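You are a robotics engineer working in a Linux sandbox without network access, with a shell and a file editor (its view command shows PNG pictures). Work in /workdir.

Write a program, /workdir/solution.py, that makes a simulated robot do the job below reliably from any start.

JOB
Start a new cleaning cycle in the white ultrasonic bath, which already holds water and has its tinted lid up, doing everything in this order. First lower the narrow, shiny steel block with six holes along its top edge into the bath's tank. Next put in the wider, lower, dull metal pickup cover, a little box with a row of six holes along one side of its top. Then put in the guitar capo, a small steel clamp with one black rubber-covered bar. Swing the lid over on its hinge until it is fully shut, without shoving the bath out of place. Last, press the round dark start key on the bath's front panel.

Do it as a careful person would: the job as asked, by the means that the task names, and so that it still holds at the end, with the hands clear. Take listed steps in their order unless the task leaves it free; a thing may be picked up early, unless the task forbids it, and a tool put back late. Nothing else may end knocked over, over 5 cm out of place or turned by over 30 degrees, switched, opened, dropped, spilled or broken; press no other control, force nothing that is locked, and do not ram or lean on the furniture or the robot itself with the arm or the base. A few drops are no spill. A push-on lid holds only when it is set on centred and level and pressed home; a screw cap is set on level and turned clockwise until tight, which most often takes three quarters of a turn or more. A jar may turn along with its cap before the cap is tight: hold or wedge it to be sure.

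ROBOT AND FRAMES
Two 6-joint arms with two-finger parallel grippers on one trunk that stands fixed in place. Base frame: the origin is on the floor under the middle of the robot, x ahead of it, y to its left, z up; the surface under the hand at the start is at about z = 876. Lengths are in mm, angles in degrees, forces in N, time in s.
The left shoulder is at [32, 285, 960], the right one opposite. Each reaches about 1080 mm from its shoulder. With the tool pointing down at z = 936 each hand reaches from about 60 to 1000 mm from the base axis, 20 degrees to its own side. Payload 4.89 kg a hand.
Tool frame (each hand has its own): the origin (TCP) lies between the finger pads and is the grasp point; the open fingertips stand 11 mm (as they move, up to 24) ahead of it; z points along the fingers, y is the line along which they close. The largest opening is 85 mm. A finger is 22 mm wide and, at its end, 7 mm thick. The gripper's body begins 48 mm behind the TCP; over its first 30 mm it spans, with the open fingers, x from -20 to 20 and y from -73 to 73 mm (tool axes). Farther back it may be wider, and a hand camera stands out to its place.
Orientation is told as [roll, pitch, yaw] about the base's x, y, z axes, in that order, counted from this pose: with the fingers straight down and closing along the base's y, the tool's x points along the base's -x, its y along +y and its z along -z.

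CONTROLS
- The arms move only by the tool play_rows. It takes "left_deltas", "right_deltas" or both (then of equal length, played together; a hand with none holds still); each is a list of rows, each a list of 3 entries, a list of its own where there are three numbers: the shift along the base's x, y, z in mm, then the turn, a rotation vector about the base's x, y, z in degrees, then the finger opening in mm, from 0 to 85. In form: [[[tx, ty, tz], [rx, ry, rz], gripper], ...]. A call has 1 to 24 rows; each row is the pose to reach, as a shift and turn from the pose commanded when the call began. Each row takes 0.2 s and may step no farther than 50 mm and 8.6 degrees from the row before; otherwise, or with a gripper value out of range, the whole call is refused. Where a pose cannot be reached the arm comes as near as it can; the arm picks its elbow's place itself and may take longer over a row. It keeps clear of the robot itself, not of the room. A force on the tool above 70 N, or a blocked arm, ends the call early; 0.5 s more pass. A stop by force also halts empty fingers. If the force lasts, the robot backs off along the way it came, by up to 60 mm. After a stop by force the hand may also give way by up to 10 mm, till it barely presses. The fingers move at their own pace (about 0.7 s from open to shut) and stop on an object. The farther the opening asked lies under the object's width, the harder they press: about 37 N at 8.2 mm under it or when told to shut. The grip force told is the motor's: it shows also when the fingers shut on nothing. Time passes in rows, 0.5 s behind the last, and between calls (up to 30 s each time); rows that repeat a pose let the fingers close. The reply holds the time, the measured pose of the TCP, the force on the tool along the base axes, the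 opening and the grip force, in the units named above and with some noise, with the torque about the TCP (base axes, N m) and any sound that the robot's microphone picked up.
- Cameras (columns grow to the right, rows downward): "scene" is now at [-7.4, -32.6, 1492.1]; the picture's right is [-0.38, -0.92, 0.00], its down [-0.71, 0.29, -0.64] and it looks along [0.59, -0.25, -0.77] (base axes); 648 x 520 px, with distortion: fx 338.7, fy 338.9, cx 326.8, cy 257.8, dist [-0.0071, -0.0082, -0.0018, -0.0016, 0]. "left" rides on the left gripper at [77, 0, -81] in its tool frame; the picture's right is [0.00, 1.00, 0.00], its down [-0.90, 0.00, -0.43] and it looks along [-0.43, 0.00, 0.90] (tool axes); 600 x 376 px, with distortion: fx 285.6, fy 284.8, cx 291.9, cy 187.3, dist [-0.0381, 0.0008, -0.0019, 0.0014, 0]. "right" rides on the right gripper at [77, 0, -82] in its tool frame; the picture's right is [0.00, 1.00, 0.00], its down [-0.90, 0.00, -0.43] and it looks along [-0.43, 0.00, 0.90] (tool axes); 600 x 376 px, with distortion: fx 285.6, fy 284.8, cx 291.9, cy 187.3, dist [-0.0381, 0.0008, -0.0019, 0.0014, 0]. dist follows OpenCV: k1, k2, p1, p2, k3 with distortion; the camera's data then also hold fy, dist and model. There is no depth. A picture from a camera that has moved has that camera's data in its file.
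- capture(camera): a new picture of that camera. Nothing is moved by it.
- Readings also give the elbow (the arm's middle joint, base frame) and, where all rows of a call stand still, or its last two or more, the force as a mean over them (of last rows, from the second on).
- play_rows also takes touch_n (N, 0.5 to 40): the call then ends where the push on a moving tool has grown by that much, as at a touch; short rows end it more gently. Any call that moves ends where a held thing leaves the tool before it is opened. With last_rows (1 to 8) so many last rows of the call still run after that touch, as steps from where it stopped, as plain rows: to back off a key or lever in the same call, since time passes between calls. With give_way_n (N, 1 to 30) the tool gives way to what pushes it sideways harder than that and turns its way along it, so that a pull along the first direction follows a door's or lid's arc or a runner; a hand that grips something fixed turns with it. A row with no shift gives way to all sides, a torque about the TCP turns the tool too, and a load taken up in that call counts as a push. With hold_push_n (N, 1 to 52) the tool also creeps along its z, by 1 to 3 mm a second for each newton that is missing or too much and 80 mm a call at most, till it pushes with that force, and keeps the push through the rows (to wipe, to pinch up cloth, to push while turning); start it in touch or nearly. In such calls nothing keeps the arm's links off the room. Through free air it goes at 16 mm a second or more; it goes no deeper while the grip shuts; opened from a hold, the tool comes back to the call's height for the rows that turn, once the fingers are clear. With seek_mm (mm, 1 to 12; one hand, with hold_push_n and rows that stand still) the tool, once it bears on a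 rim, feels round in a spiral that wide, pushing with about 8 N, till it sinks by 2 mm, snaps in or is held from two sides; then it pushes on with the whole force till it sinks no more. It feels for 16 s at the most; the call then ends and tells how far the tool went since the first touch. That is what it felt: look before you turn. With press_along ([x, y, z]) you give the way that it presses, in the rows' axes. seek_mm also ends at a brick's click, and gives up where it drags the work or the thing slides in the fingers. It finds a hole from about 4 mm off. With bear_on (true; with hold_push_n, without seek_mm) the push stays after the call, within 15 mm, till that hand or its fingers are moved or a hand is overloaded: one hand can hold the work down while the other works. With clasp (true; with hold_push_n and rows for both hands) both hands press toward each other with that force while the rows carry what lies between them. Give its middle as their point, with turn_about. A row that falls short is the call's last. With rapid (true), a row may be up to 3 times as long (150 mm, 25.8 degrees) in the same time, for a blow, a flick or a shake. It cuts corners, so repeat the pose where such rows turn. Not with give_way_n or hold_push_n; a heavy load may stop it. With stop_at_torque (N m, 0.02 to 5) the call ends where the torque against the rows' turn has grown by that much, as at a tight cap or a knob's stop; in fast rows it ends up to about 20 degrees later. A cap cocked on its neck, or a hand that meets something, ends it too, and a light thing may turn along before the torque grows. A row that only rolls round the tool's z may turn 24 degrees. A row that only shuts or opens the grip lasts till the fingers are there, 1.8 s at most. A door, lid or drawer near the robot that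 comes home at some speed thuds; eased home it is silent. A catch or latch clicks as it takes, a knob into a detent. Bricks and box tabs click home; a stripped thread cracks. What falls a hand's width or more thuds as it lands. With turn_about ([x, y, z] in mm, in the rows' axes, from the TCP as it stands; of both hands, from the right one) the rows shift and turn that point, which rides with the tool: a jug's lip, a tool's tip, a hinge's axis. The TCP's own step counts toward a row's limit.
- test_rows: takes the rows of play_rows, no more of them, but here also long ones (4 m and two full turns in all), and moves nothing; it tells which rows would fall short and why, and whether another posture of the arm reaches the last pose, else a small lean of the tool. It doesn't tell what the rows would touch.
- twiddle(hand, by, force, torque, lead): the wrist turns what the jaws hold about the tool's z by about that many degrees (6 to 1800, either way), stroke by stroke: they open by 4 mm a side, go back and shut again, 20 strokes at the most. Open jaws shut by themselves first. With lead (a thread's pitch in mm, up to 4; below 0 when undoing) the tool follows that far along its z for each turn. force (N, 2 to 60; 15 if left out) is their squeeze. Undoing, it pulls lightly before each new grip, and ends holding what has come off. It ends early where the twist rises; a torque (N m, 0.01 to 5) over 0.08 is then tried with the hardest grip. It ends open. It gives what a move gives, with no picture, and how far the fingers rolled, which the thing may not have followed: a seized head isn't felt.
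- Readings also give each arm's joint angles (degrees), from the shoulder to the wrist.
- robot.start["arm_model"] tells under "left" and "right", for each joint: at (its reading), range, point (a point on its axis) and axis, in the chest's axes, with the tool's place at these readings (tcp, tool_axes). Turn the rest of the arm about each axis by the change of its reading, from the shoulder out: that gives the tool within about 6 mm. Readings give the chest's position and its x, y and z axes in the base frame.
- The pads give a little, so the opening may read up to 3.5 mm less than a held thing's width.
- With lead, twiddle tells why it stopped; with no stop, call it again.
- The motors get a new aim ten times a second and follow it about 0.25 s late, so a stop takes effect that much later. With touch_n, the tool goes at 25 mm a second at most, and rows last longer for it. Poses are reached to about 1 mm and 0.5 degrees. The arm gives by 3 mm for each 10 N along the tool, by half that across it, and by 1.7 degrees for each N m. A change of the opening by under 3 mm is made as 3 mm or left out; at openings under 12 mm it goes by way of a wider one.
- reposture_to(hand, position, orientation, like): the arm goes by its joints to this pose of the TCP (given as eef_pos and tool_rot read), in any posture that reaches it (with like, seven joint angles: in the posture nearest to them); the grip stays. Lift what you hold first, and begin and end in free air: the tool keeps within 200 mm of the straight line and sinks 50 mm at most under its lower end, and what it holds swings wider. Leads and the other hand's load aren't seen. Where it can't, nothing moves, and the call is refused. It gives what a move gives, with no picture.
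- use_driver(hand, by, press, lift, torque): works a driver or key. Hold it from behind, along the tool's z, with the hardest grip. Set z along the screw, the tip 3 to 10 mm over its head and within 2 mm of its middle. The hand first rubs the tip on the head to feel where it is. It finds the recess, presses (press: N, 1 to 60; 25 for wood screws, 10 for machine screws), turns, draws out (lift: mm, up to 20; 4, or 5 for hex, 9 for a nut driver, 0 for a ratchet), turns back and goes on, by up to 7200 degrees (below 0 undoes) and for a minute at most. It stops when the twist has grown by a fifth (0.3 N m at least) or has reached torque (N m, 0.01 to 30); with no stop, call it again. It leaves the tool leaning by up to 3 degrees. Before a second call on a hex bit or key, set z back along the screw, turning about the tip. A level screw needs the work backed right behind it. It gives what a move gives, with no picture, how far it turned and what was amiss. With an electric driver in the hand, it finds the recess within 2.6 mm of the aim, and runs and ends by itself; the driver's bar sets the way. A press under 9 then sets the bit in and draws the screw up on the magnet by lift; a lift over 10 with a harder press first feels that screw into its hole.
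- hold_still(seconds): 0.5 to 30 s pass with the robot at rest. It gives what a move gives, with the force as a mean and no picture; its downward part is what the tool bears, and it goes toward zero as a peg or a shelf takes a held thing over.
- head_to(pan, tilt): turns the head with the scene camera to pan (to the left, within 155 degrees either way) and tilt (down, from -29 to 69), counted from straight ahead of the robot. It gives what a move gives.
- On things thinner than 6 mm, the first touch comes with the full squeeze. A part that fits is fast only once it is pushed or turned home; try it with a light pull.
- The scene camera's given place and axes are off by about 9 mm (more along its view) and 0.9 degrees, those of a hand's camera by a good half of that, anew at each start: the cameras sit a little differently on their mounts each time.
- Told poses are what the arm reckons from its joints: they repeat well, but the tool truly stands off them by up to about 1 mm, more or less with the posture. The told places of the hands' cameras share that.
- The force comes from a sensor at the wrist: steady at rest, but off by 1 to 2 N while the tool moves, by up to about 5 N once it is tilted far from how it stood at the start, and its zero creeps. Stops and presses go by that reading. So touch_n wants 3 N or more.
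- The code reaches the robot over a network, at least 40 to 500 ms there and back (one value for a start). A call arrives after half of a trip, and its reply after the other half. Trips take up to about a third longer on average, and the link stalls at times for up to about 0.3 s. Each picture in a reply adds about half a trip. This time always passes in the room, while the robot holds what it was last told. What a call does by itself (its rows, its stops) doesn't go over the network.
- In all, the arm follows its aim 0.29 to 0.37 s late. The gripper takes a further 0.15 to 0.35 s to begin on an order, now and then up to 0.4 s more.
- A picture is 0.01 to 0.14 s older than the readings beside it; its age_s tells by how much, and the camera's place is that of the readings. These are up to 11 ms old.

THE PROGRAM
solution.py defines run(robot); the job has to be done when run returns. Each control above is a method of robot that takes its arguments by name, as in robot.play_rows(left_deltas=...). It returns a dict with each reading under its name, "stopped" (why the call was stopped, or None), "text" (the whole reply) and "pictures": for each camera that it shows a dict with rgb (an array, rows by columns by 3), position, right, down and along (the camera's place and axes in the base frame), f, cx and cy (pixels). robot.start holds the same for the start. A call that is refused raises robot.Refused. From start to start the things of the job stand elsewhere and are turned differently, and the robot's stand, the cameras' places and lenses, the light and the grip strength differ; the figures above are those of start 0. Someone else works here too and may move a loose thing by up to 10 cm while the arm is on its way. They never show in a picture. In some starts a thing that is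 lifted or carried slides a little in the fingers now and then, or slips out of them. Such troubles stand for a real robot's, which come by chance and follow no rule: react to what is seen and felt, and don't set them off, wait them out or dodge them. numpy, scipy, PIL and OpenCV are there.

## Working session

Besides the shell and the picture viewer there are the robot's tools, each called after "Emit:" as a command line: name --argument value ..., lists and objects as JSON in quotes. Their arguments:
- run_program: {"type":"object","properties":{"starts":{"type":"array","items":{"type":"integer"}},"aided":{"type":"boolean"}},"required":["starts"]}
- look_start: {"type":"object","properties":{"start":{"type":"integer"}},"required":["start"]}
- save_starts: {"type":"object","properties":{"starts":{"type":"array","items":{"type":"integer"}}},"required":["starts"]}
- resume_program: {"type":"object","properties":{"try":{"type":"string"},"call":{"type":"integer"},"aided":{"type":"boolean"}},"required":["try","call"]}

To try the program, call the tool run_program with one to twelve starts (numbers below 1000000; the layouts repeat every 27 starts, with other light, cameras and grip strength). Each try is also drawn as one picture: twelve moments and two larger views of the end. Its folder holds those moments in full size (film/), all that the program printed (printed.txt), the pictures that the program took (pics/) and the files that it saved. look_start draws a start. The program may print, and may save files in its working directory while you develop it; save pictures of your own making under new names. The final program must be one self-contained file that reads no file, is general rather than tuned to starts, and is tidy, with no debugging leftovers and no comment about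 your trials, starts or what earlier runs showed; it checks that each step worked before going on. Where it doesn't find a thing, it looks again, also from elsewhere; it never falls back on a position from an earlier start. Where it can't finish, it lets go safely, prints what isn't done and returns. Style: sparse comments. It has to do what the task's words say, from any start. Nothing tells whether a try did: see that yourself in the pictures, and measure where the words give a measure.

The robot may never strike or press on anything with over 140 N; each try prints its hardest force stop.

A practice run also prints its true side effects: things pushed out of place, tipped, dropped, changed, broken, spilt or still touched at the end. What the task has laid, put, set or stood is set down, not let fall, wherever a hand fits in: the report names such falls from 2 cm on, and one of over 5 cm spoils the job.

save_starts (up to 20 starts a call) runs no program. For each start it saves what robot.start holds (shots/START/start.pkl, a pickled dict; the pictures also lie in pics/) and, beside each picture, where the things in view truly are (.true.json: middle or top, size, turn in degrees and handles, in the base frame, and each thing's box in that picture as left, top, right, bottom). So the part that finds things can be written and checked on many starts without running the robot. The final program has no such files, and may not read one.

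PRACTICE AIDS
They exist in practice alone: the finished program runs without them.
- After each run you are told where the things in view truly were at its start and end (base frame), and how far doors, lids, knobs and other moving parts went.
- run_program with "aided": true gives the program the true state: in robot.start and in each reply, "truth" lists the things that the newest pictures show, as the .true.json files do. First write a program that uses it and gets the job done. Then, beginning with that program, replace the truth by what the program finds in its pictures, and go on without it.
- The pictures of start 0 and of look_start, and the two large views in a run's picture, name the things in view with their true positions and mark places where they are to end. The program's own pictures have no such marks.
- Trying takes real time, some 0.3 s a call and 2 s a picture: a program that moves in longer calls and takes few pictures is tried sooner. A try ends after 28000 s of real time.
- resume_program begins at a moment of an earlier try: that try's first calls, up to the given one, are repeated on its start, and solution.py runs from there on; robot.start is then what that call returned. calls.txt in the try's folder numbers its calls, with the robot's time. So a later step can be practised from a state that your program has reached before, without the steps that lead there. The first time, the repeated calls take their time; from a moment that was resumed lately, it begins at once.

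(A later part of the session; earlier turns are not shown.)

```bash
cd /workdir; wc -l src/*.py solution.py; cat mk.sh; cat src/z_dev.py; ls runs | tail -20
```

```text
   130 src/a_head.py
   435 src/b_vision.py
   149 src/c_hand.py
   410 src/d_job.py
    92 src/z_dev.py
  1216 solution.py
  2432 total
#!/bin/bash
cd /workdir
cat src/a_head.py src/b_vision.py src/c_hand.py src/d_job.py > dev/core.py
if [ "$1" = final ]; then cp dev/core.py solution.py; else cat dev/core.py src/z_dev.py > solution.py; fi
python -c "import ast;ast.parse(open('solution.py').read())" && wc -l solution.py


import pickle, sys, time
DROPS = 2
class Spy:
    def __init__(self, robot):
        self.r, self.start, self.Refused, self.log, self.last, self.T = robot, robot.start, robot.Refused, [], {}, {}
        self.drops, self.rng = {}, np.random.default_rng(int(robot.start["pictures"]["scene"]["rgb"].sum()))
        self.f = open("trace.txt", "w"); self.n = 0; self.t = 0
        self.last = {k: v for k, v in robot.start.items() if k not in ("pictures", "truth", "text")}
    def say(self, *a): print(*a, file=self.f, flush=True)
    def tag(self):
        f, names = sys._getframe(2), []
        while f:
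            if "self" in f.f_locals and isinstance(f.f_locals["self"], Job) and f.f_code.co_name not in ("attempt", "carry"): names.append(f.f_code.co_name)
            f = f.f_back
        return "<".join(names[:2])
    def note(self, r):
        for t in r.get("truth") or []:
            if t["name"] in ("tremolo block", "pickup cover", "capo", "ultrasonic bath", "bath lid", "start key"):
                s = (t["centre"], t.get("yaw"), t.get("tilt"), t.get("now"))
                if self.T.get(t["name"]) != s: self.say("      TRUE", t["name"], *[x for x in s if x is not None])
                self.T[t["name"]] = s
    def test_rows(self, **k):
        r = self.r.test_rows(**k); self.n += 1
        if "short" in r["text"]: "least_lean" in self.tag() or self.say("   test", self.tag(), r["text"][:110])
        return r
    def play_rows(self, **k):
        s = "left" if "left_deltas" in k else "right"; hand = JOB.main if s == "left" else JOB.helper; rows = k[s + "_deltas"]
        if DROPS and hand.held and "touch_n" not in k and self.tag() in ("lower<load", "set_down<fetch") and self.drops.get(hand.held.part.name, 0) < DROPS and len(rows) > 3:
            at = int(self.rng.integers(0, 26))
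            if at < len(rows) and (JOB.at_tank != hand.held.part.name or len(rows) > 12 or at < 3):
                self.drops[hand.held.part.name] = self.drops.get(hand.held.part.name, 0) + 1
                rows = rows[:at] + [[r[0], r[1], hand.held.width + 25] for r in rows[at:at + 3]]
                r = self.r.play_rows(**{s + "_deltas": rows}); self.n += 2; self.say("FORCED DROP", hand.held.part.name, at, JOB.bath.local(np.array(r[s + "_eef_pos"])).round())
                k = {s + "_deltas": [[[0, 0, 0], [0, 0, 0], 0]] * 4}; self.n -= 1
        r = self.r.play_rows(**k); self.n += 1
        self.last.update({k: v for k, v in r.items() if k not in ("pictures", "truth", "text")})
        heard = [l for l in r["text"].split("\n") if l.startswith("heard")]
        self.say(f"#{self.n} {r['t']:.1f} {self.tag()} {s[0]}", r[s + "_eef_pos"], r[s + "_tool_rot"], "F", r[s + "_wrist_force"], "w", r[s + "_grip_width"], r[s + "_grasp_force"], (r["stopped"] or "")[:150], *heard)
        self.note(r)
        return r
    def capture(self, camera):
        r = self.r.capture(camera=camera); self.n += 1
        self.say(f"#{self.n} pic {len(self.log)} {self.tag()}"); self.note(r)
        hand = [h for h in (JOB.main, JOB.helper) if h.side == camera][0]
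        self.log.append(dict(tag=self.tag(), camera=camera, pic=r["pictures"][camera], truth=r.get("truth"), reading=dict(self.last), mount=hand.mount, z=JOB.bench,
                             held=hand.held and dict(vars(hand.held), part=vars(hand.held.part)), bath=JOB.bath and vars(JOB.bath)))
        return r
    def __getattr__(self, n): return getattr(self.r, n)

def brief(x):
    if isinstance(x, (tuple, list)): return "(" + " ".join(brief(v) for v in x) + ")"
    if hasattr(x, "__dataclass_fields__"): return brief(list(vars(x).values()))
    if isinstance(x, (np.ndarray, float, np.floating)): return str(np.round(x, 2))
    return str(x)

def spied(f, name):
    def g(*a, **k):
        r = f(*a, **k); SPY.say("   ", name, brief(r)); return r
    return g

real_run, real_init = run, Job.__init__
def init(self, robot):
    global JOB
    JOB = self; real_init(self, robot)
Job.__init__ = init
for n in [n for n in ("calibrate", "find_part", "find_bath", "lid_angle", "panel_match", "changed_share", "find_toppled") if n in globals()]: globals()[n] = spied(globals()[n], n)
for n in ("plan", "free_spot", "least_lean"): setattr(Job, n, spied(getattr(Job, n), n))
Clutter.room = spied(Clutter.room, "room")
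real_survey = Job.survey
def survey(self):
    real_survey(self); SPY.say("    lane", brief([self.bath.local(p) for p in self.lane]))
Job.survey = survey
real_search = Job.search
def search(self, name):
    try: return real_search(self, name)
    except Trouble:
        if DROPS: raise SystemExit("lost " + name)
        raise
Job.search = search
if DROPS: Job.shut_lid = Job.press_key = lambda self: None
real_trouble = Trouble.__init__
Trouble.__init__ = lambda self, m: (SPY.say("!!! TROUBLE", m), real_trouble(self, m))[1]

def run(robot):
    global SPY
    np.set_printoptions(suppress=True, linewidth=200)
    SPY = Spy(robot)
    try: real_run(SPY)
    except SystemExit as e: print(e)
    finally: pickle.dump(dict(start=robot.start, log=SPY.log), open("log.pkl", "wb"))
016_start116
016_start118
016_start120
016_start124
016_start125
016_start126
016_start127
016_start128
016_start129
016_start130
016_start131
016_start132
017_start109
017_start110
017_start130
017_start132
017_start133
017_start134
017_start136
017_start137
```

```bash
cd /workdir; cat src/a_head.py src/c_hand.py
```

```text
"""Loads the ultrasonic bath with the block, the pickup cover and the capo, shuts its lid and presses start.

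Lengths are in mm and angles in degrees. A hand pose is (x, y, z, yaw, lean, roll); with lean the fingers
point ahead. The bath's frame stands on the bench under its middle, x toward its back and y to the left.
"""
import functools
import itertools
from dataclasses import dataclass, replace

import cv2
import numpy as np
from scipy import ndimage
from scipy.optimize import least_squares, minimize
from scipy.spatial import cKDTree
from scipy.spatial.transform import Rotation

BLOCK, COVER, CAPO = "steel block", "pickup cover", "capo"
SIZES = {BLOCK: (70, 14, 36), COVER: (70, 38, 18), CAPO: (74, 39, 10)}
TOPPLED_SIZES = {BLOCK: [(70, 36, 14), (70, 14, 36)], COVER: [(70, 38, 18), (70, 18, 38)], CAPO: [(72, 10, 24)]}
HOLE_PITCH, COVER_HOLES_Y = 10.5, 9.3
CAPO_STEEL = [([(-35, -17.5), (9.5, -18.4)], 2.8), ([(-22, -14), (-22.5, -25)], 3.2), ([(-24.5, -27.7), (-21, -27.7)], 6),
              ([(-31, -17), (-30.3, -8), (-28.5, 0), (-25.5, 7), (-21.5, 12.5), (-16, 16), (-11, 17), (-9, 16.7)], 2.8),
              ([(-29, 9.5), (-25.5, 7), (-18, 0.3), (-10, -4.5), (0, -8), (8, -9), (14, -8.8)], 2.8)]
CAPO_RUBBER = [([(-5, 14.4), (14, 2), (32.8, -13.7)], 7.3)]
CAPO_LINES_Z = 7.0

BATH_HALF = (67.5, 95.0)
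KEY = np.array([-70.0, -50.0, 25.7])
DISPLAY = np.array([-67.5, 30.0, 25.0])
HINGE = np.array([68.0, 0.0, 108.0])
TANK_FLOOR, TANK_RIM = 49.0, 105.0

NOMINAL_BENCH = 876.0
CAMERA_IN_TOOL = np.array([77.0, 0.0, -81.0])
UP = np.array([0.0, 0.0, 1.0])


class Trouble(Exception):
    pass


class Slip(Trouble):
    def __init__(self, name, place):
        super().__init__(f"the {name} slipped out of the fingers")
        self.name, self.place = name, place


# Geometry

def turn(vector):
    return Rotation.from_rotvec(np.radians(vector)).as_matrix()


def about_z(angle):
    return turn([0, 0, angle])


def heading(vector):
    return float(np.degrees(np.arctan2(vector[1], vector[0])))


def wrap(angle, period=360):
    return (angle + period / 2) % period - period / 2


def attitude(yaw, lean, roll=0.0):
    return Rotation.from_euler("xyz", [roll, -lean, yaw], degrees=True).as_matrix() @ np.diag([-1.0, 1.0, -1.0])


def pose(point, yaw=0.0, lean=0.0):
    return np.array([*point, yaw, lean, 0.0], float)


def shifted(start, shift):
    return np.r_[start[:3] + shift, start[3:]]


def at_height(start, z):
    return np.r_[start[:2], z, start[3:]]


def tip_length(opening):
    return 23.7 - 57 * (1 - np.sqrt(1 - ((opening / 2 - 6) / 57) ** 2))


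def heel(opening, lean):
    """From the TCP to the lowest edge of the fingertips, at zero yaw."""
    return attitude(0, lean) @ [11, 0, tip_length(opening)]


def level_grid(centre, half, step):
    ticks = np.arange(-half, half + step / 2, step)
    x, y = np.meshgrid(ticks, ticks)
    return np.stack([x, y, 0 * x], -1) + centre


def lying(yaw, flipped=False):
    return about_z(yaw) @ turn([180 * flipped, 0, 0])


@dataclass
class Part:
    name: str
    foot: np.ndarray
    yaw: float
    size: tuple
    flipped: bool = False
    toppled: bool = False


@dataclass
class Bath:
    foot: np.ndarray
    yaw: float

    def point(self, local):
        return self.foot + local @ about_z(self.yaw).T

    def local(self, point):
        return (point[:3] - self.foot) @ about_z(self.yaw)

    def covers(self, point):
        return (np.abs(self.local(point)[:2]) < BATH_HALF).all()

    def top(self):
        points = self.point(level_grid(TANK_RIM * UP, 100, 5).reshape(-1, 3))
        return points[[self.covers(point) for point in points]]

    def pose(self, local, lean, yaw=0.0):
        return pose(self.point(local), self.yaw + yaw, lean)


# Grasps

@dataclass
class Grip:
    """Where the pads take a part, in its own frame; bite is the height of their lowest edge over its foot."""
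    point: tuple
    angle: float
    width: float
    bite: float
    play: float = 18.0
    creep: float = 6.0


def grips(part):
    """The first grip lies across the part, as the tank needs it; others only serve to move it."""
    if part.name == CAPO and not part.toppled:
        return [Grip((-7, 0), 0, 39, 1.5), Grip((33, -13.9), -40, 7.3, 1.5, play=11, creep=0)]
    length, width, height = part.size
    bite = max(2.0, height - 11)
    return [Grip((x, 0), 0, width, bite) for x in (0, -20, 20)] + [Grip((0, 0), 90, length, bite, play=14)]


def grasp_pose(part, grip, reverse, lean):
    axes = lying(part.yaw, part.flipped)
    yaw = wrap(heading(axes @ about_z(grip.angle)[:, 0]) + 180 * reverse)
    lowest = np.array([grip.creep * min(1, lean / 20) - 11, 0, grip.bite])
    return pose(part.foot + axes @ [*grip.point, 0] + about_z(yaw) @ (lowest - heel(grip.width, lean)), yaw, lean)


@functools.cache
def gripper_points(opening):
    gap, tip = opening / 2, tip_length(opening)
    boxes = [(-11, 11, gap, gap + 7.5, tip - 6.5, tip), (-11, 11, gap, gap + 13.5, -20, tip - 6.5),
             (-17, 17, gap, gap + 32, -45, -20), (-20, 20, 0, 72, -100, -45), (-40, 40, 0, 40, -190, -100),
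             (20, 100, 0, 22, -118, -82), (-55, -20, 0, 14, -122, -82)]
    points = np.array([point for box in boxes for point in itertools.product(
        *(np.linspace(low, high, 2 + int((high - low) / 9)) for low, high in zip(box[::2], box[1::2])))])
    return np.vstack([points, points * [1, -1, 1]])


class Clutter:
    """Whatever stands about a part, taken as solid down to the ground."""

    def __init__(self, points, ground, part=None):
        points = points[points[:, 2] > ground + 8]
        if part:
            local = np.abs((points - part.foot) @ about_z(part.yaw)) - np.multiply(part.size, [0.5, 0.5, 1])
            points = points[(local > [9, 17 if part.name == CAPO else 11, 14]).any(1)]
        self.tops, self.ground = points, ground
        columns = np.vstack([points - drop * UP for drop in range(0, 200, 7)])
        self.tree = cKDTree(columns[columns[:, 2] > ground])

    def room(self, target, opening):
        """The clearance of the whole gripper, and of its parts behind the pads."""
        points = gripper_points(opening)
        gaps = self.tree.query(points @ attitude(*target[3:]).T + target[:3], k=[4], distance_upper_bound=40)[0][:, 0]
        return min(gaps.min(), 40), min(gaps[points[:, 2] < -10].min(), 40)

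    def tallest(self, near, radius):
        heights = np.sort(self.tops[np.linalg.norm(self.tops[:, :2] - near[:2], axis=1) < radius, 2])
        return heights[-20] if len(heights) >= 20 else self.ground


# Hands

class Hand:
    def __init__(self, robot, side):
        self.robot, self.side, self.sign = robot, side, 1 if side == "left" else -1
        self.reading, self.opening, self.mount, self.held = robot.start, 85.0, None, None

    def read(self, name):
        return np.array(self.reading[f"{self.side}_{name}"], float)

    @property
    def pose(self):
        roll, pitch, yaw = self.read("tool_rot")
        return np.r_[self.read("eef_pos"), yaw, -pitch, roll]

    def rows(self, poses):
        here = self.pose
        turns = [Rotation.from_matrix(attitude(*p[3:]) @ attitude(*here[3:]).T).as_rotvec(degrees=True) for p in poses]
        return {f"{self.side}_deltas": [[(p[:3] - here[:3]).tolist(), rotation.tolist(), float(self.opening)]
                                        for p, rotation in zip(poses, turns)]}

    def path(self, targets, shift, rotation):
        path = []
        for start, end in itertools.pairwise([self.pose, *targets]):
            count = max(np.linalg.norm((end - start)[:3]) / shift, np.linalg.norm((end - start)[3:]) / rotation, 1)
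            path += list(np.linspace(start, end, int(np.ceil(count)) + 1)[1:])
        return path

    def reaches(self, *targets):
        if max(abs(target[3]) for target in targets) > 165:
            return False
        return "fall short" not in self.robot.test_rows(**self.rows(self.path(targets, 600, 45)[:24]))["text"]

    def play(self, poses, **options):
        self.reading = self.robot.play_rows(**self.rows(poses), **options)
        stopped = self.reading["stopped"] or ""
        if self.held and ("left the tool" in stopped or self.read("grip_width") < 0.4 * self.held.width):
            name, self.held = self.held.part.name, None
            raise Slip(name, self.pose[:3])
        return not stopped and np.abs(self.pose - poses[-1]).max() < 5

    def move(self, *targets, speed=170.0):
        path = self.path(targets, speed / 5, 8)
        for first in range(0, len(path), 22):
            if not self.play(path[first:first + 22]):
                raise Trouble(f"the {self.side} hand was held up: {self.reading['stopped'] or 'it fell short'}")

    def feel(self, *targets, speed=25.0, touch=4.0):
        """Moves gently, and tells whether something stopped it."""
        path = self.path(targets, speed / 5, 3)
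        return not all(self.play(path[first:first + 22], touch_n=touch) for first in range(0, len(path), 22))

    def route(self, target):
        height = max(self.pose[2], target[2], NOMINAL_BENCH + 200)
        return at_height(self.pose, max(self.pose[2], NOMINAL_BENCH + 200)), at_height(target, height), target

    def grip(self, opening):
        self.opening = opening
        self.play([self.pose] * 3)

    def release(self, gap):
        width, self.held = self.held.width, None
        self.grip(min(width + gap, 85.0))

    def holds(self, width):
        return abs(self.read("grip_width") - width) < 3.5

    def look(self):
        picture = self.robot.capture(camera=self.side)["pictures"][self.side]
        return View(picture, np.zeros(6) if self.mount is None else self.mount, self.read("grip_width"), bool(self.held))

    def views_over(self, spot, height, offsets):
        """Pictures of a spot from above, from as upright a pose as the arm allows."""
        self.opening = 85.0
        for lean in (0, 12, 24, 36):
            camera = spot + height * np.array([-np.tan(np.radians(lean + 10)), 0, 1])
            stops = [pose(camera - attitude(0, lean) @ CAMERA_IN_TOOL + [*offset, 0], 0, lean) for offset in offsets]
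            if self.reaches(*self.route(stops[0]), *stops[1:]):
                views = []
                for stop in stops:
                    self.move(*([stop] if views else self.route(stop)), stop)
                    views.append(self.look())
                return views
        return []
```

```bash
cd /workdir; cat src/d_job.py
```

```text
# The job

STEREO = [(-25, -25), (20, 0), (-25, 25)]
SEARCH_SPOTS = [(max(x, 0.75 * abs(y) - 60), y) for x in (250, 490) for y in range(-950, 600, 235)]
TANK_ENDS = {BLOCK: 1, COVER: -1, CAPO: 0}


@dataclass
class Hold:
    """A part in the fingers; offset leads from the TCP to its foot, at zero yaw, while the hand leans so."""
    part: Part
    width: float
    lean: float
    offset: np.ndarray
    turn: float


class Job:
    def __init__(self, robot):
        self.robot, self.main, self.helper = robot, Hand(robot, "left"), Hand(robot, "right")
        self.bench, self.seen, self.dropped, self.failed_grasps = NOMINAL_BENCH, {}, set(), []
        self.vantages = itertools.cycle([(375, (0, 0)), (345, (40, 80)), (400, (20, 40))])
        self.bath = self.front_view = self.tank = self.lane = self.lane_views = self.at_tank = None

    def park(self, hand):
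        rest = pose([360, hand.sign * 560, self.bench + 370])
        if np.abs(hand.pose - rest).max() > 10:
            hand.move(at_height(hand.pose, max(hand.pose[2], self.bench + 200)), rest)

    def take(self, hand):
        """Clears the other hand away and, the first time, calibrates this one's camera."""
        self.park(self.helper if hand is self.main else self.main)
        for y in (100, 0, 200) if hand is self.main else (430, 300, 150):
            if hand.mount is not None:
                break
            centre, views = np.array([425, hand.sign * y, self.bench]), []
            for dx, dy, z, yaw, lean in ((0, 0, 275, 0, 0), (-40, 60, 225, -70, 0), (60, -40, 205, 0, -30),
                                         (0, -60, 245, 70, 10), (-40, 20, 205, 10, 25)):
                stop = pose(centre + [dx, dy, z], yaw, lean)
                if hand.reaches(stop):
                    hand.move(stop, stop)
                    views.append(hand.look())
            if len(views) > 3 and (result := calibrate(views, centre)):
                hand.mount = result[0]
                if hand is self.main:
                    self.bench = result[1]
                for view in views:
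                    self.seen.update({part.name: part.foot for part in find_boxes([view], centre, 380)})
        if hand.mount is None:
            raise Trouble(f"the {hand.side} camera could not be calibrated")
        return hand

    def nearer_hand(self, spot):
        return self.main if spot[1] * self.main.sign > -330 else self.helper

    # The bath

    def search_bath(self, lid_up=True):
        hand = self.take(self.main)
        hand.opening = 85.0
        for y, yaw in ((150, 0), (250, 20), (0, -20), (-250, -20)):
            stop = pose([480, y * hand.sign, self.bench + 285], yaw * hand.sign, 35)
            if hand.reaches(*hand.route(stop)):
                hand.move(*hand.route(stop), stop)
                match, bath = find_bath(hand.look(), self.bench, lid_up)
                if match > 0.3:
                    self.bath = bath
                    hand.move(*[bath.pose([-230, 0, 215], 25)] * 2)
                    self.front_view = hand.look()
                    if self.sight_bath(self.front_view, 0.5, lid_up):
                        return
        raise Trouble("the bath is not to be seen")

    def sight_bath(self, view, least, lid_up=True):
        match, bath = find_bath(view, self.bench, lid_up, self.bath)
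        if match > least:
            self.bath = bath
        return match > least

    def overview(self):
        hand = self.take(self.main)
        hand.opening = 85.0
        stop = self.bath.pose([-120, 0, 280], 45)
        hand.move(*([self.bath.pose([-80, 0, 190], hand.pose[4])] if hand.pose[2] < self.bench + 190 else []), stop, stop)
        return hand.look()

    def survey(self):
        """Finds the bath, notes how its tank looks, and picks the clearest lane toward it."""
        self.search_bath()
        view = self.overview()
        if not self.sight_bath(view, 0.7):
            raise Trouble("the open tank is not to be seen")
        self.tank = tank_colours(view, self.bath)
        views = self.main.views_over(self.bath.foot + [-340, 30, 0], 335, STEREO)
        if not views:
            raise Trouble("the way to the bath is out of reach")
        clutter = Clutter(surface_points(views, self.bench), self.bench)
        lanes = [self.bath.foot + [[x, y, 0] for x in range(-460, -230, 10)] for y in sorted(range(-80, 140, 5), key=abs)]
        lane = max(lanes, key=lambda lane: min(50, clutter.tree.query(lane, k=[10])[0].min()))
        height = max(self.bench + 60, *(clutter.tallest(point, 110) + 25 for point in lane))
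        self.lane, self.lane_views = [np.r_[point[:2], height] for point in lane[[0, -1]]], views

    def least_lean(self, leans, route):
        for lean in leans:
            if self.main.reaches(*route(lean)):
                return lean
        raise Trouble("the bath is out of reach")

    def tank_lean(self):
        return self.least_lean(range(23, 38, 2), lambda lean: [self.bath.pose(point, lean) for point in (
            [-200, 0, 200], [8, 48, 172], [8, -20, 152], [12, -35, 85])])

    def tank_filled(self):
        """Whether something new has come into the tank."""
        view = self.overview()
        self.sight_bath(view, 0.7)
        colours = tank_colours(view, self.bath)
        filled = changed_share(self.tank, colours) > 0.04
        if filled:
            self.tank = colours
        return filled

    # Finding and taking parts

    def find(self, name, views, spot, half):
        part = find_part(name, views, spot, half) if views else None
        if views and not part and name in self.dropped:
            part = find_toppled(name, views, self.lane_views, np.r_[self.seen[name][:2], self.bench])
        if part and not self.bath.covers(part.foot):
            self.seen[name] = part.foot
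            return part
        return None

    def search(self, name):
        near = self.seen.get(name, np.array([400, -650] if name == CAPO else [250, 0]))
        height, offset = next(self.vantages)
        for spot in sorted(SEARCH_SPOTS, key=lambda spot: np.linalg.norm(spot - near[:2])):
            spot = np.array([*spot, self.bench])
            if self.find(name, self.take(self.nearer_hand(spot)).views_over(spot, height, [offset]), spot, 330):
                return
        raise Trouble(f"the {name} is not to be seen")

    def inspect(self, name, hand):
        last = self.seen[name]
        spot = np.array([min(last[0], self.bath.foot[0] - 110), last[1], self.bench])
        views = self.take(hand).views_over(spot, 335, STEREO)
        part = self.find(name, views, spot, 200)
        if not part:
            self.search(name)
        elif np.linalg.norm((part.foot - last)[:2]) < 45:
            return part, Clutter(np.vstack([surface_points(views, self.bench), self.bath.top()]), part.foot[2], part)
        return None, None

    def plan(self, hand, part, clutter, choices, leans):
        options = []
        for (rank, grip), reverse, lean in itertools.product(enumerate(choices), (False, True), leans):
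            target = grasp_pose(part, grip, reverse, lean)
            room, headroom = clutter.room(target, grip.width + grip.play)
            failures = sum(np.linalg.norm((target - failed)[:2]) < 12 and abs(wrap(target[3] - failed[3], 180)) < 20
                           for failed in self.failed_grasps)
            if room > 2.5 and headroom > 6 and failures < 2:
                cost = 5 * rank + 15 * failures + 0.03 * abs(target[3]) + 0.1 * lean - min(room, 12) - 0.6 * min(headroom, 20)
                options.append((cost, target, (grip, reverse, lean)))
        for _, target, option in sorted(options, key=lambda option: option[0]):
            if hand.reaches(*hand.route(shifted(target, -6 * UP))):
                return option
        return None

    def sight_again(self, hand, part):
        close = find_part(part.name, [hand.look()], part.foot, 70)
        twist = close and wrap(close.yaw - part.yaw, 180 if part.name == BLOCK else 360)
        if not close or np.linalg.norm((close.foot - part.foot)[:2]) > 9 or abs(twist) > 9:
            raise Trouble(f"the {part.name} is not where it was")
        return replace(part, foot=np.r_[close.foot[:2], part.foot[2]], yaw=part.yaw + twist)

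    def pick(self, hand, part, grip, reverse, lean):
        hand.opening = grip.width + grip.play
        above = shifted(grasp_pose(part, grip, reverse, lean), (55 if grip.width > 10 else 105) * UP)
        self.failed_grasps.append(above)
        hand.move(*hand.route(above), above)
        if not part.toppled:
            part = self.sight_again(hand, part)
        target = grasp_pose(part, grip, reverse, lean)
        hand.move(shifted(target, 50 * UP), speed=60)
        touched = hand.feel(shifted(target, 5 * UP if grip.bite < 5 else 0))
        if grip.bite < 5 and not touched:
            hand.feel(shifted(target, -8 * UP), speed=6, touch=3)
            sunk = hand.pose[2] + heel(hand.opening, lean)[2] - part.foot[2]
            touched = sunk > 5.5
            if not touched:
                part = replace(part, foot=part.foot + sunk * UP)
                hand.move(shifted(target, sunk * UP), speed=30)
        if touched:
            raise Trouble(f"the fingers met something beside the {part.name}")
        hand.grip(0)
        if not hand.holds(grip.width):
            hand.grip(grip.width + grip.play)
            raise Trouble(f"the grip on the {part.name} missed")
        self.failed_grasps.pop()
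        here = hand.pose
        offset = (part.foot - here[:3]) @ about_z(here[3])
        offset[1] = (part.foot - target[:3]) @ about_z(target[3])[:, 1]
        hand.held = Hold(part, grip.width, lean, offset, part.yaw - target[3])

    def lift(self, hand, clutter):
        part = hand.held.part
        rise = max(60, clutter.tallest(part.foot, 140) + 30 - part.foot[2])
        hand.move(*[shifted(hand.pose, z * UP) for z in (5, 15, 35, rise)], speed=130)

    def free_spot(self, hand):
        middle = np.array([390.0, 0.0, self.bench])
        views = hand.views_over(middle, 335, STEREO)
        if not views:
            raise Trouble("the middle of the bench is out of reach")
        clutter = Clutter(surface_points(views, self.bench), self.bench)
        spots = (level_grid(np.zeros(3), 60, 10) * [1, 2, 1] + middle).reshape(-1, 3)
        room = np.minimum(clutter.tree.query(spots, k=[25])[0][:, 0], 130)
        return spots[np.argmax(room - 0.1 * np.linalg.norm(spots - middle, axis=1))]

    def set_down(self, hand, spot, yaws):
        """Draws the held part back to the bench's clear front strip, carries it to a spot and lets go at the touch."""
        held = hand.held
        for yaw in yaws:
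            target = pose(spot - about_z(yaw) @ held.offset, yaw, held.lean)
            over = at_height(target, max(hand.pose[2], target[2] + 60))
            start = at_height(hand.pose, over[2])
            way = [start, np.r_[min(start[0], max(target[0], 430)), 0.75 * start[1:] + 0.25 * over[1:]], over]
            if hand.reaches(*way, target):
                break
        hand.move(*way, over, shifted(target, 25 * UP), speed=200)
        if not hand.feel(shifted(target, 9 * UP), touch=3):
            hand.feel(shifted(target, -8 * UP), speed=8, touch=3)
        hand.release(16)
        self.seen[held.part.name] = spot
        hand.move(shifted(hand.pose, 40 * UP), speed=60)

    def fetch(self, name, lean):
        """Ends with the part in the main hand, held across and at the lean that the tank needs."""
        hand = None
        for _ in range(6):
            if name not in self.seen:
                self.search(name)
            hand = hand or self.nearer_hand(self.seen[name])
            part, clutter = self.inspect(name, hand)
            if not part:
                hand = None
            elif hand is self.main and (option := self.plan(hand, part, clutter, grips(part)[:1], [lean])):
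                self.pick(hand, part, *option)
                return self.lift(hand, clutter)
            elif option := self.plan(hand, part, clutter, grips(part), (0, 8, 16, 24)):
                spot = self.free_spot(hand)
                self.pick(hand, part, *option)
                self.lift(hand, clutter)
                self.set_down(hand, spot, sorted(wrap(np.array([0, 180, 45, -45, 135, -135]) - hand.held.turn), key=abs))
                hand = None
            else:
                hand = self.helper if hand is self.main else self.main
        raise Trouble(f"no way to take the {name}")

    # The steps

    def lower(self, name, slot):
        """Carries the held part down the lane and sets it on the tank's floor."""
        def foot_at(x, y, z):
            return self.bath.pose(np.array([x, y, z]) - held.offset, held.lean)

        hand, held = self.main, self.main.held
        x, _, z = self.bath.local(hand.pose) + held.offset
        way = [foot_at(*point[:2], max(point[2], z)) for point in map(self.bath.local, self.lane) if point[0] > x - 50]
        hand.move(*way, *[foot_at(-140, slot, 120)] * 2, speed=200)
        if not hand.holds(held.width):
            raise Trouble(f"the {name} has shifted in the fingers")
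        if panel_match(hand.look(), self.front_view, self.bath) < 0.55:
            self.lane = None
            raise Trouble("the bath is not where it was")
        self.at_tank = name
        hand.move(foot_at(-110, slot, 118), *[foot_at(4, slot, 116)] * 2, foot_at(4, slot, 94), speed=130)
        for y, highest in ((slot, 12), (slot - 4, 22), (slot + 3, 22), (-8, 42)):
            start = self.bath.local(hand.pose)[2] + held.offset[2]
            if not hand.feel(foot_at(4, y, start), foot_at(4, y, TANK_FLOOR + 9)):
                hand.feel(foot_at(4, y, TANK_FLOOR - 9), speed=8, touch=3)
            if self.bath.local(hand.pose)[2] + held.offset[2] - TANK_FLOOR < highest:
                return hand.release(5)
            hand.move(shifted(hand.pose, 7 * UP), speed=40)
        raise Trouble(f"the {name} did not go down into the tank")

    def make_room(self, end, lean):
        """Slides a wide part to the tank's end with shut fingers, which leaves the middle free for the capo."""
        def heel_at(y, z):
            return self.bath.pose(np.array([6, end * y, TANK_FLOOR + z]) - heel(0, lean), lean)

        hand = self.main
        hand.move(at_height(hand.pose, heel_at(0, 28)[2]), speed=40)
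        hand.grip(0)
        if not hand.feel(heel_at(-24.5, 28), heel_at(-24.5, 6)):
            hand.feel(heel_at(19, 6), speed=20, touch=3.5)
            hand.move(shifted(hand.pose, about_z(self.bath.yaw) @ [0, -6 * end, 6]), speed=40)

    def fell_in(self, name):
        spot = self.bath.point([-150, 0, 0])
        return not self.find(name, self.take(self.main).views_over(spot, 335, STEREO), spot, 200) and self.tank_filled()

    def load(self, name):
        if self.at_tank == name and self.fell_in(name):
            return print(f"The {name} lies in the tank.")
        if not self.lane:
            self.survey()
        hand, lean = self.main, self.tank_lean()
        self.fetch(name, lean)
        end, wide = TANK_ENDS[name], hand.held.width > 25
        self.lower(name, end * (13 if wide else 50) if end else 6.5)
        if end and wide:
            self.make_room(end, lean)
        hand.move(at_height(hand.pose, self.bench + TANK_RIM + 12 - heel(0, lean)[2]), speed=60)
        if not self.tank_filled():
            raise Trouble(f"the {name} does not show in the tank")

    def shut_lid(self):
        def heel_at(angle, radius, lean):
            return self.bath.pose(HINGE + turn([0, angle, 0]) @ [-radius, 58, 0] - heel(0, lean), lean)

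        hand, view = self.main, self.overview()
        if self.sight_bath(view, 0.5):
            angle = lid_angle(view, self.bath, np.arange(40, 104, 0.5))[1]
            lean = self.least_lean(range(45, 72, 3), lambda lean: [
                heel_at(angle - 10, 170, lean), heel_at(angle + 17, 160, lean), heel_at(angle + 19, 120, lean)])
            hand.grip(0)
            hand.move(heel_at(angle - 10, 165, lean), heel_at(angle + 14, 152, lean), heel_at(angle + 16, 120, lean), speed=100)
            hand.move(*[heel_at(step, 118, lean) for step in np.linspace(angle + 6, 10, 9)], speed=40)
            hand.feel(heel_at(-2, 118, lean), speed=6, touch=3)
            hand.move(shifted(hand.pose, 30 * UP), speed=60)
        hand.opening = 85.0
        hand.move(*[self.bath.pose([-110, 0, 200], 30)] * 2)
        view = hand.look()
        if not self.sight_bath(view, 0.4, False):
            self.search_bath(False)
            raise Trouble("the bath is not where it was")
        match, angle = lid_angle(view, self.bath, np.arange(-4, 40, 0.5))
        if match < 0.62 or angle > 2:
            raise Trouble("the lid is not shut")

    def press_key(self):
        lean, yaw = 35, -12
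        corner = about_z(yaw) @ attitude(0, lean) @ [-11, 5, tip_length(0)]

        def corner_at(depth):
            return self.bath.pose(KEY + [depth, 0, 0] - corner, lean, yaw)

        hand = self.take(self.main)
        hand.opening = 85.0
        hand.move(*[self.bath.pose([-160, -20, 150], 35)] * 2)
        if not self.sight_bath(hand.look(), 0.4, False):
            self.search_bath(False)
            raise Trouble("the bath is not where it was")
        hand.grip(0)
        hand.move(shifted(corner_at(-30), 40 * UP), corner_at(-25), speed=70)
        hand.play([corner_at(-25)] * 3)
        free, clicked, bottom = hand.read("wrist_force"), False, 6
        hand.feel(corner_at(-4), speed=12, touch=3)
        for depth in np.arange(self.bath.local(hand.pose)[0] - self.bath.local(corner_at(0))[0], 9, 0.6):
            hand.play([corner_at(depth)] * 3)
            push = (free - hand.read("wrist_force")) @ about_z(self.bath.yaw)[:, 0]
            if not clicked and "click" in hand.reading["text"]:
                clicked, bottom = True, depth + 2.3
            if depth > bottom or push > (3.2 if clicked else 4.5):
                break
        hand.move(corner_at(-30), shifted(corner_at(-40), 60 * UP), self.bath.pose([-200, 0, 200], 30), speed=80)
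        if not clicked:
            raise Trouble("the key did not click")

    def recover(self):
        """Brings both hands up into free air, and what they hold back onto the bench."""
        for hand in (self.main, self.helper):
            if hand.pose[2] < self.bench + 165:
                hand.move(at_height(hand.pose, self.bench + 170), speed=70)
            x, y, _ = self.bath.local(hand.pose) if self.bath else (-999, 0, 0)
            if x > -200 and abs(y) < 200:
                hand.move(shifted(hand.pose, about_z(self.bath.yaw) @ [-220 - x, 0, 0]), speed=120)
            if hand.held:
                self.set_down(hand, hand.held.part.foot, [wrap(hand.held.part.yaw - hand.held.turn)])

    def attempt(self, step, tries):
        for _ in range(tries):
            try:
                self.recover()
                step()
                return True
            except (Trouble, self.robot.Refused) as trouble:
                print(f"Trouble: {trouble}.")
                if isinstance(trouble, Slip):
                    self.dropped.add(trouble.name)
                    self.seen[trouble.name] = trouble.place - [60, 0, 0]
        return False

    def leave(self):
        self.main.opening = self.helper.opening = 85.0
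        self.park(self.main)
        self.park(self.helper)


def run(robot):
    job = Job(robot)
    steps = [(f"putting in the {name}", functools.partial(job.load, name), 10) for name in (BLOCK, COVER, CAPO)]
    steps += [("shutting the lid", job.shut_lid, 4), ("pressing the start key", job.press_key, 3)]
    while steps and job.attempt(*steps[0][1:]):
        steps.pop(0)
    job.attempt(job.leave, 3)
    print("Not done: " + ", ".join(step[0] for step in steps) + "." if steps else "Done.")
```

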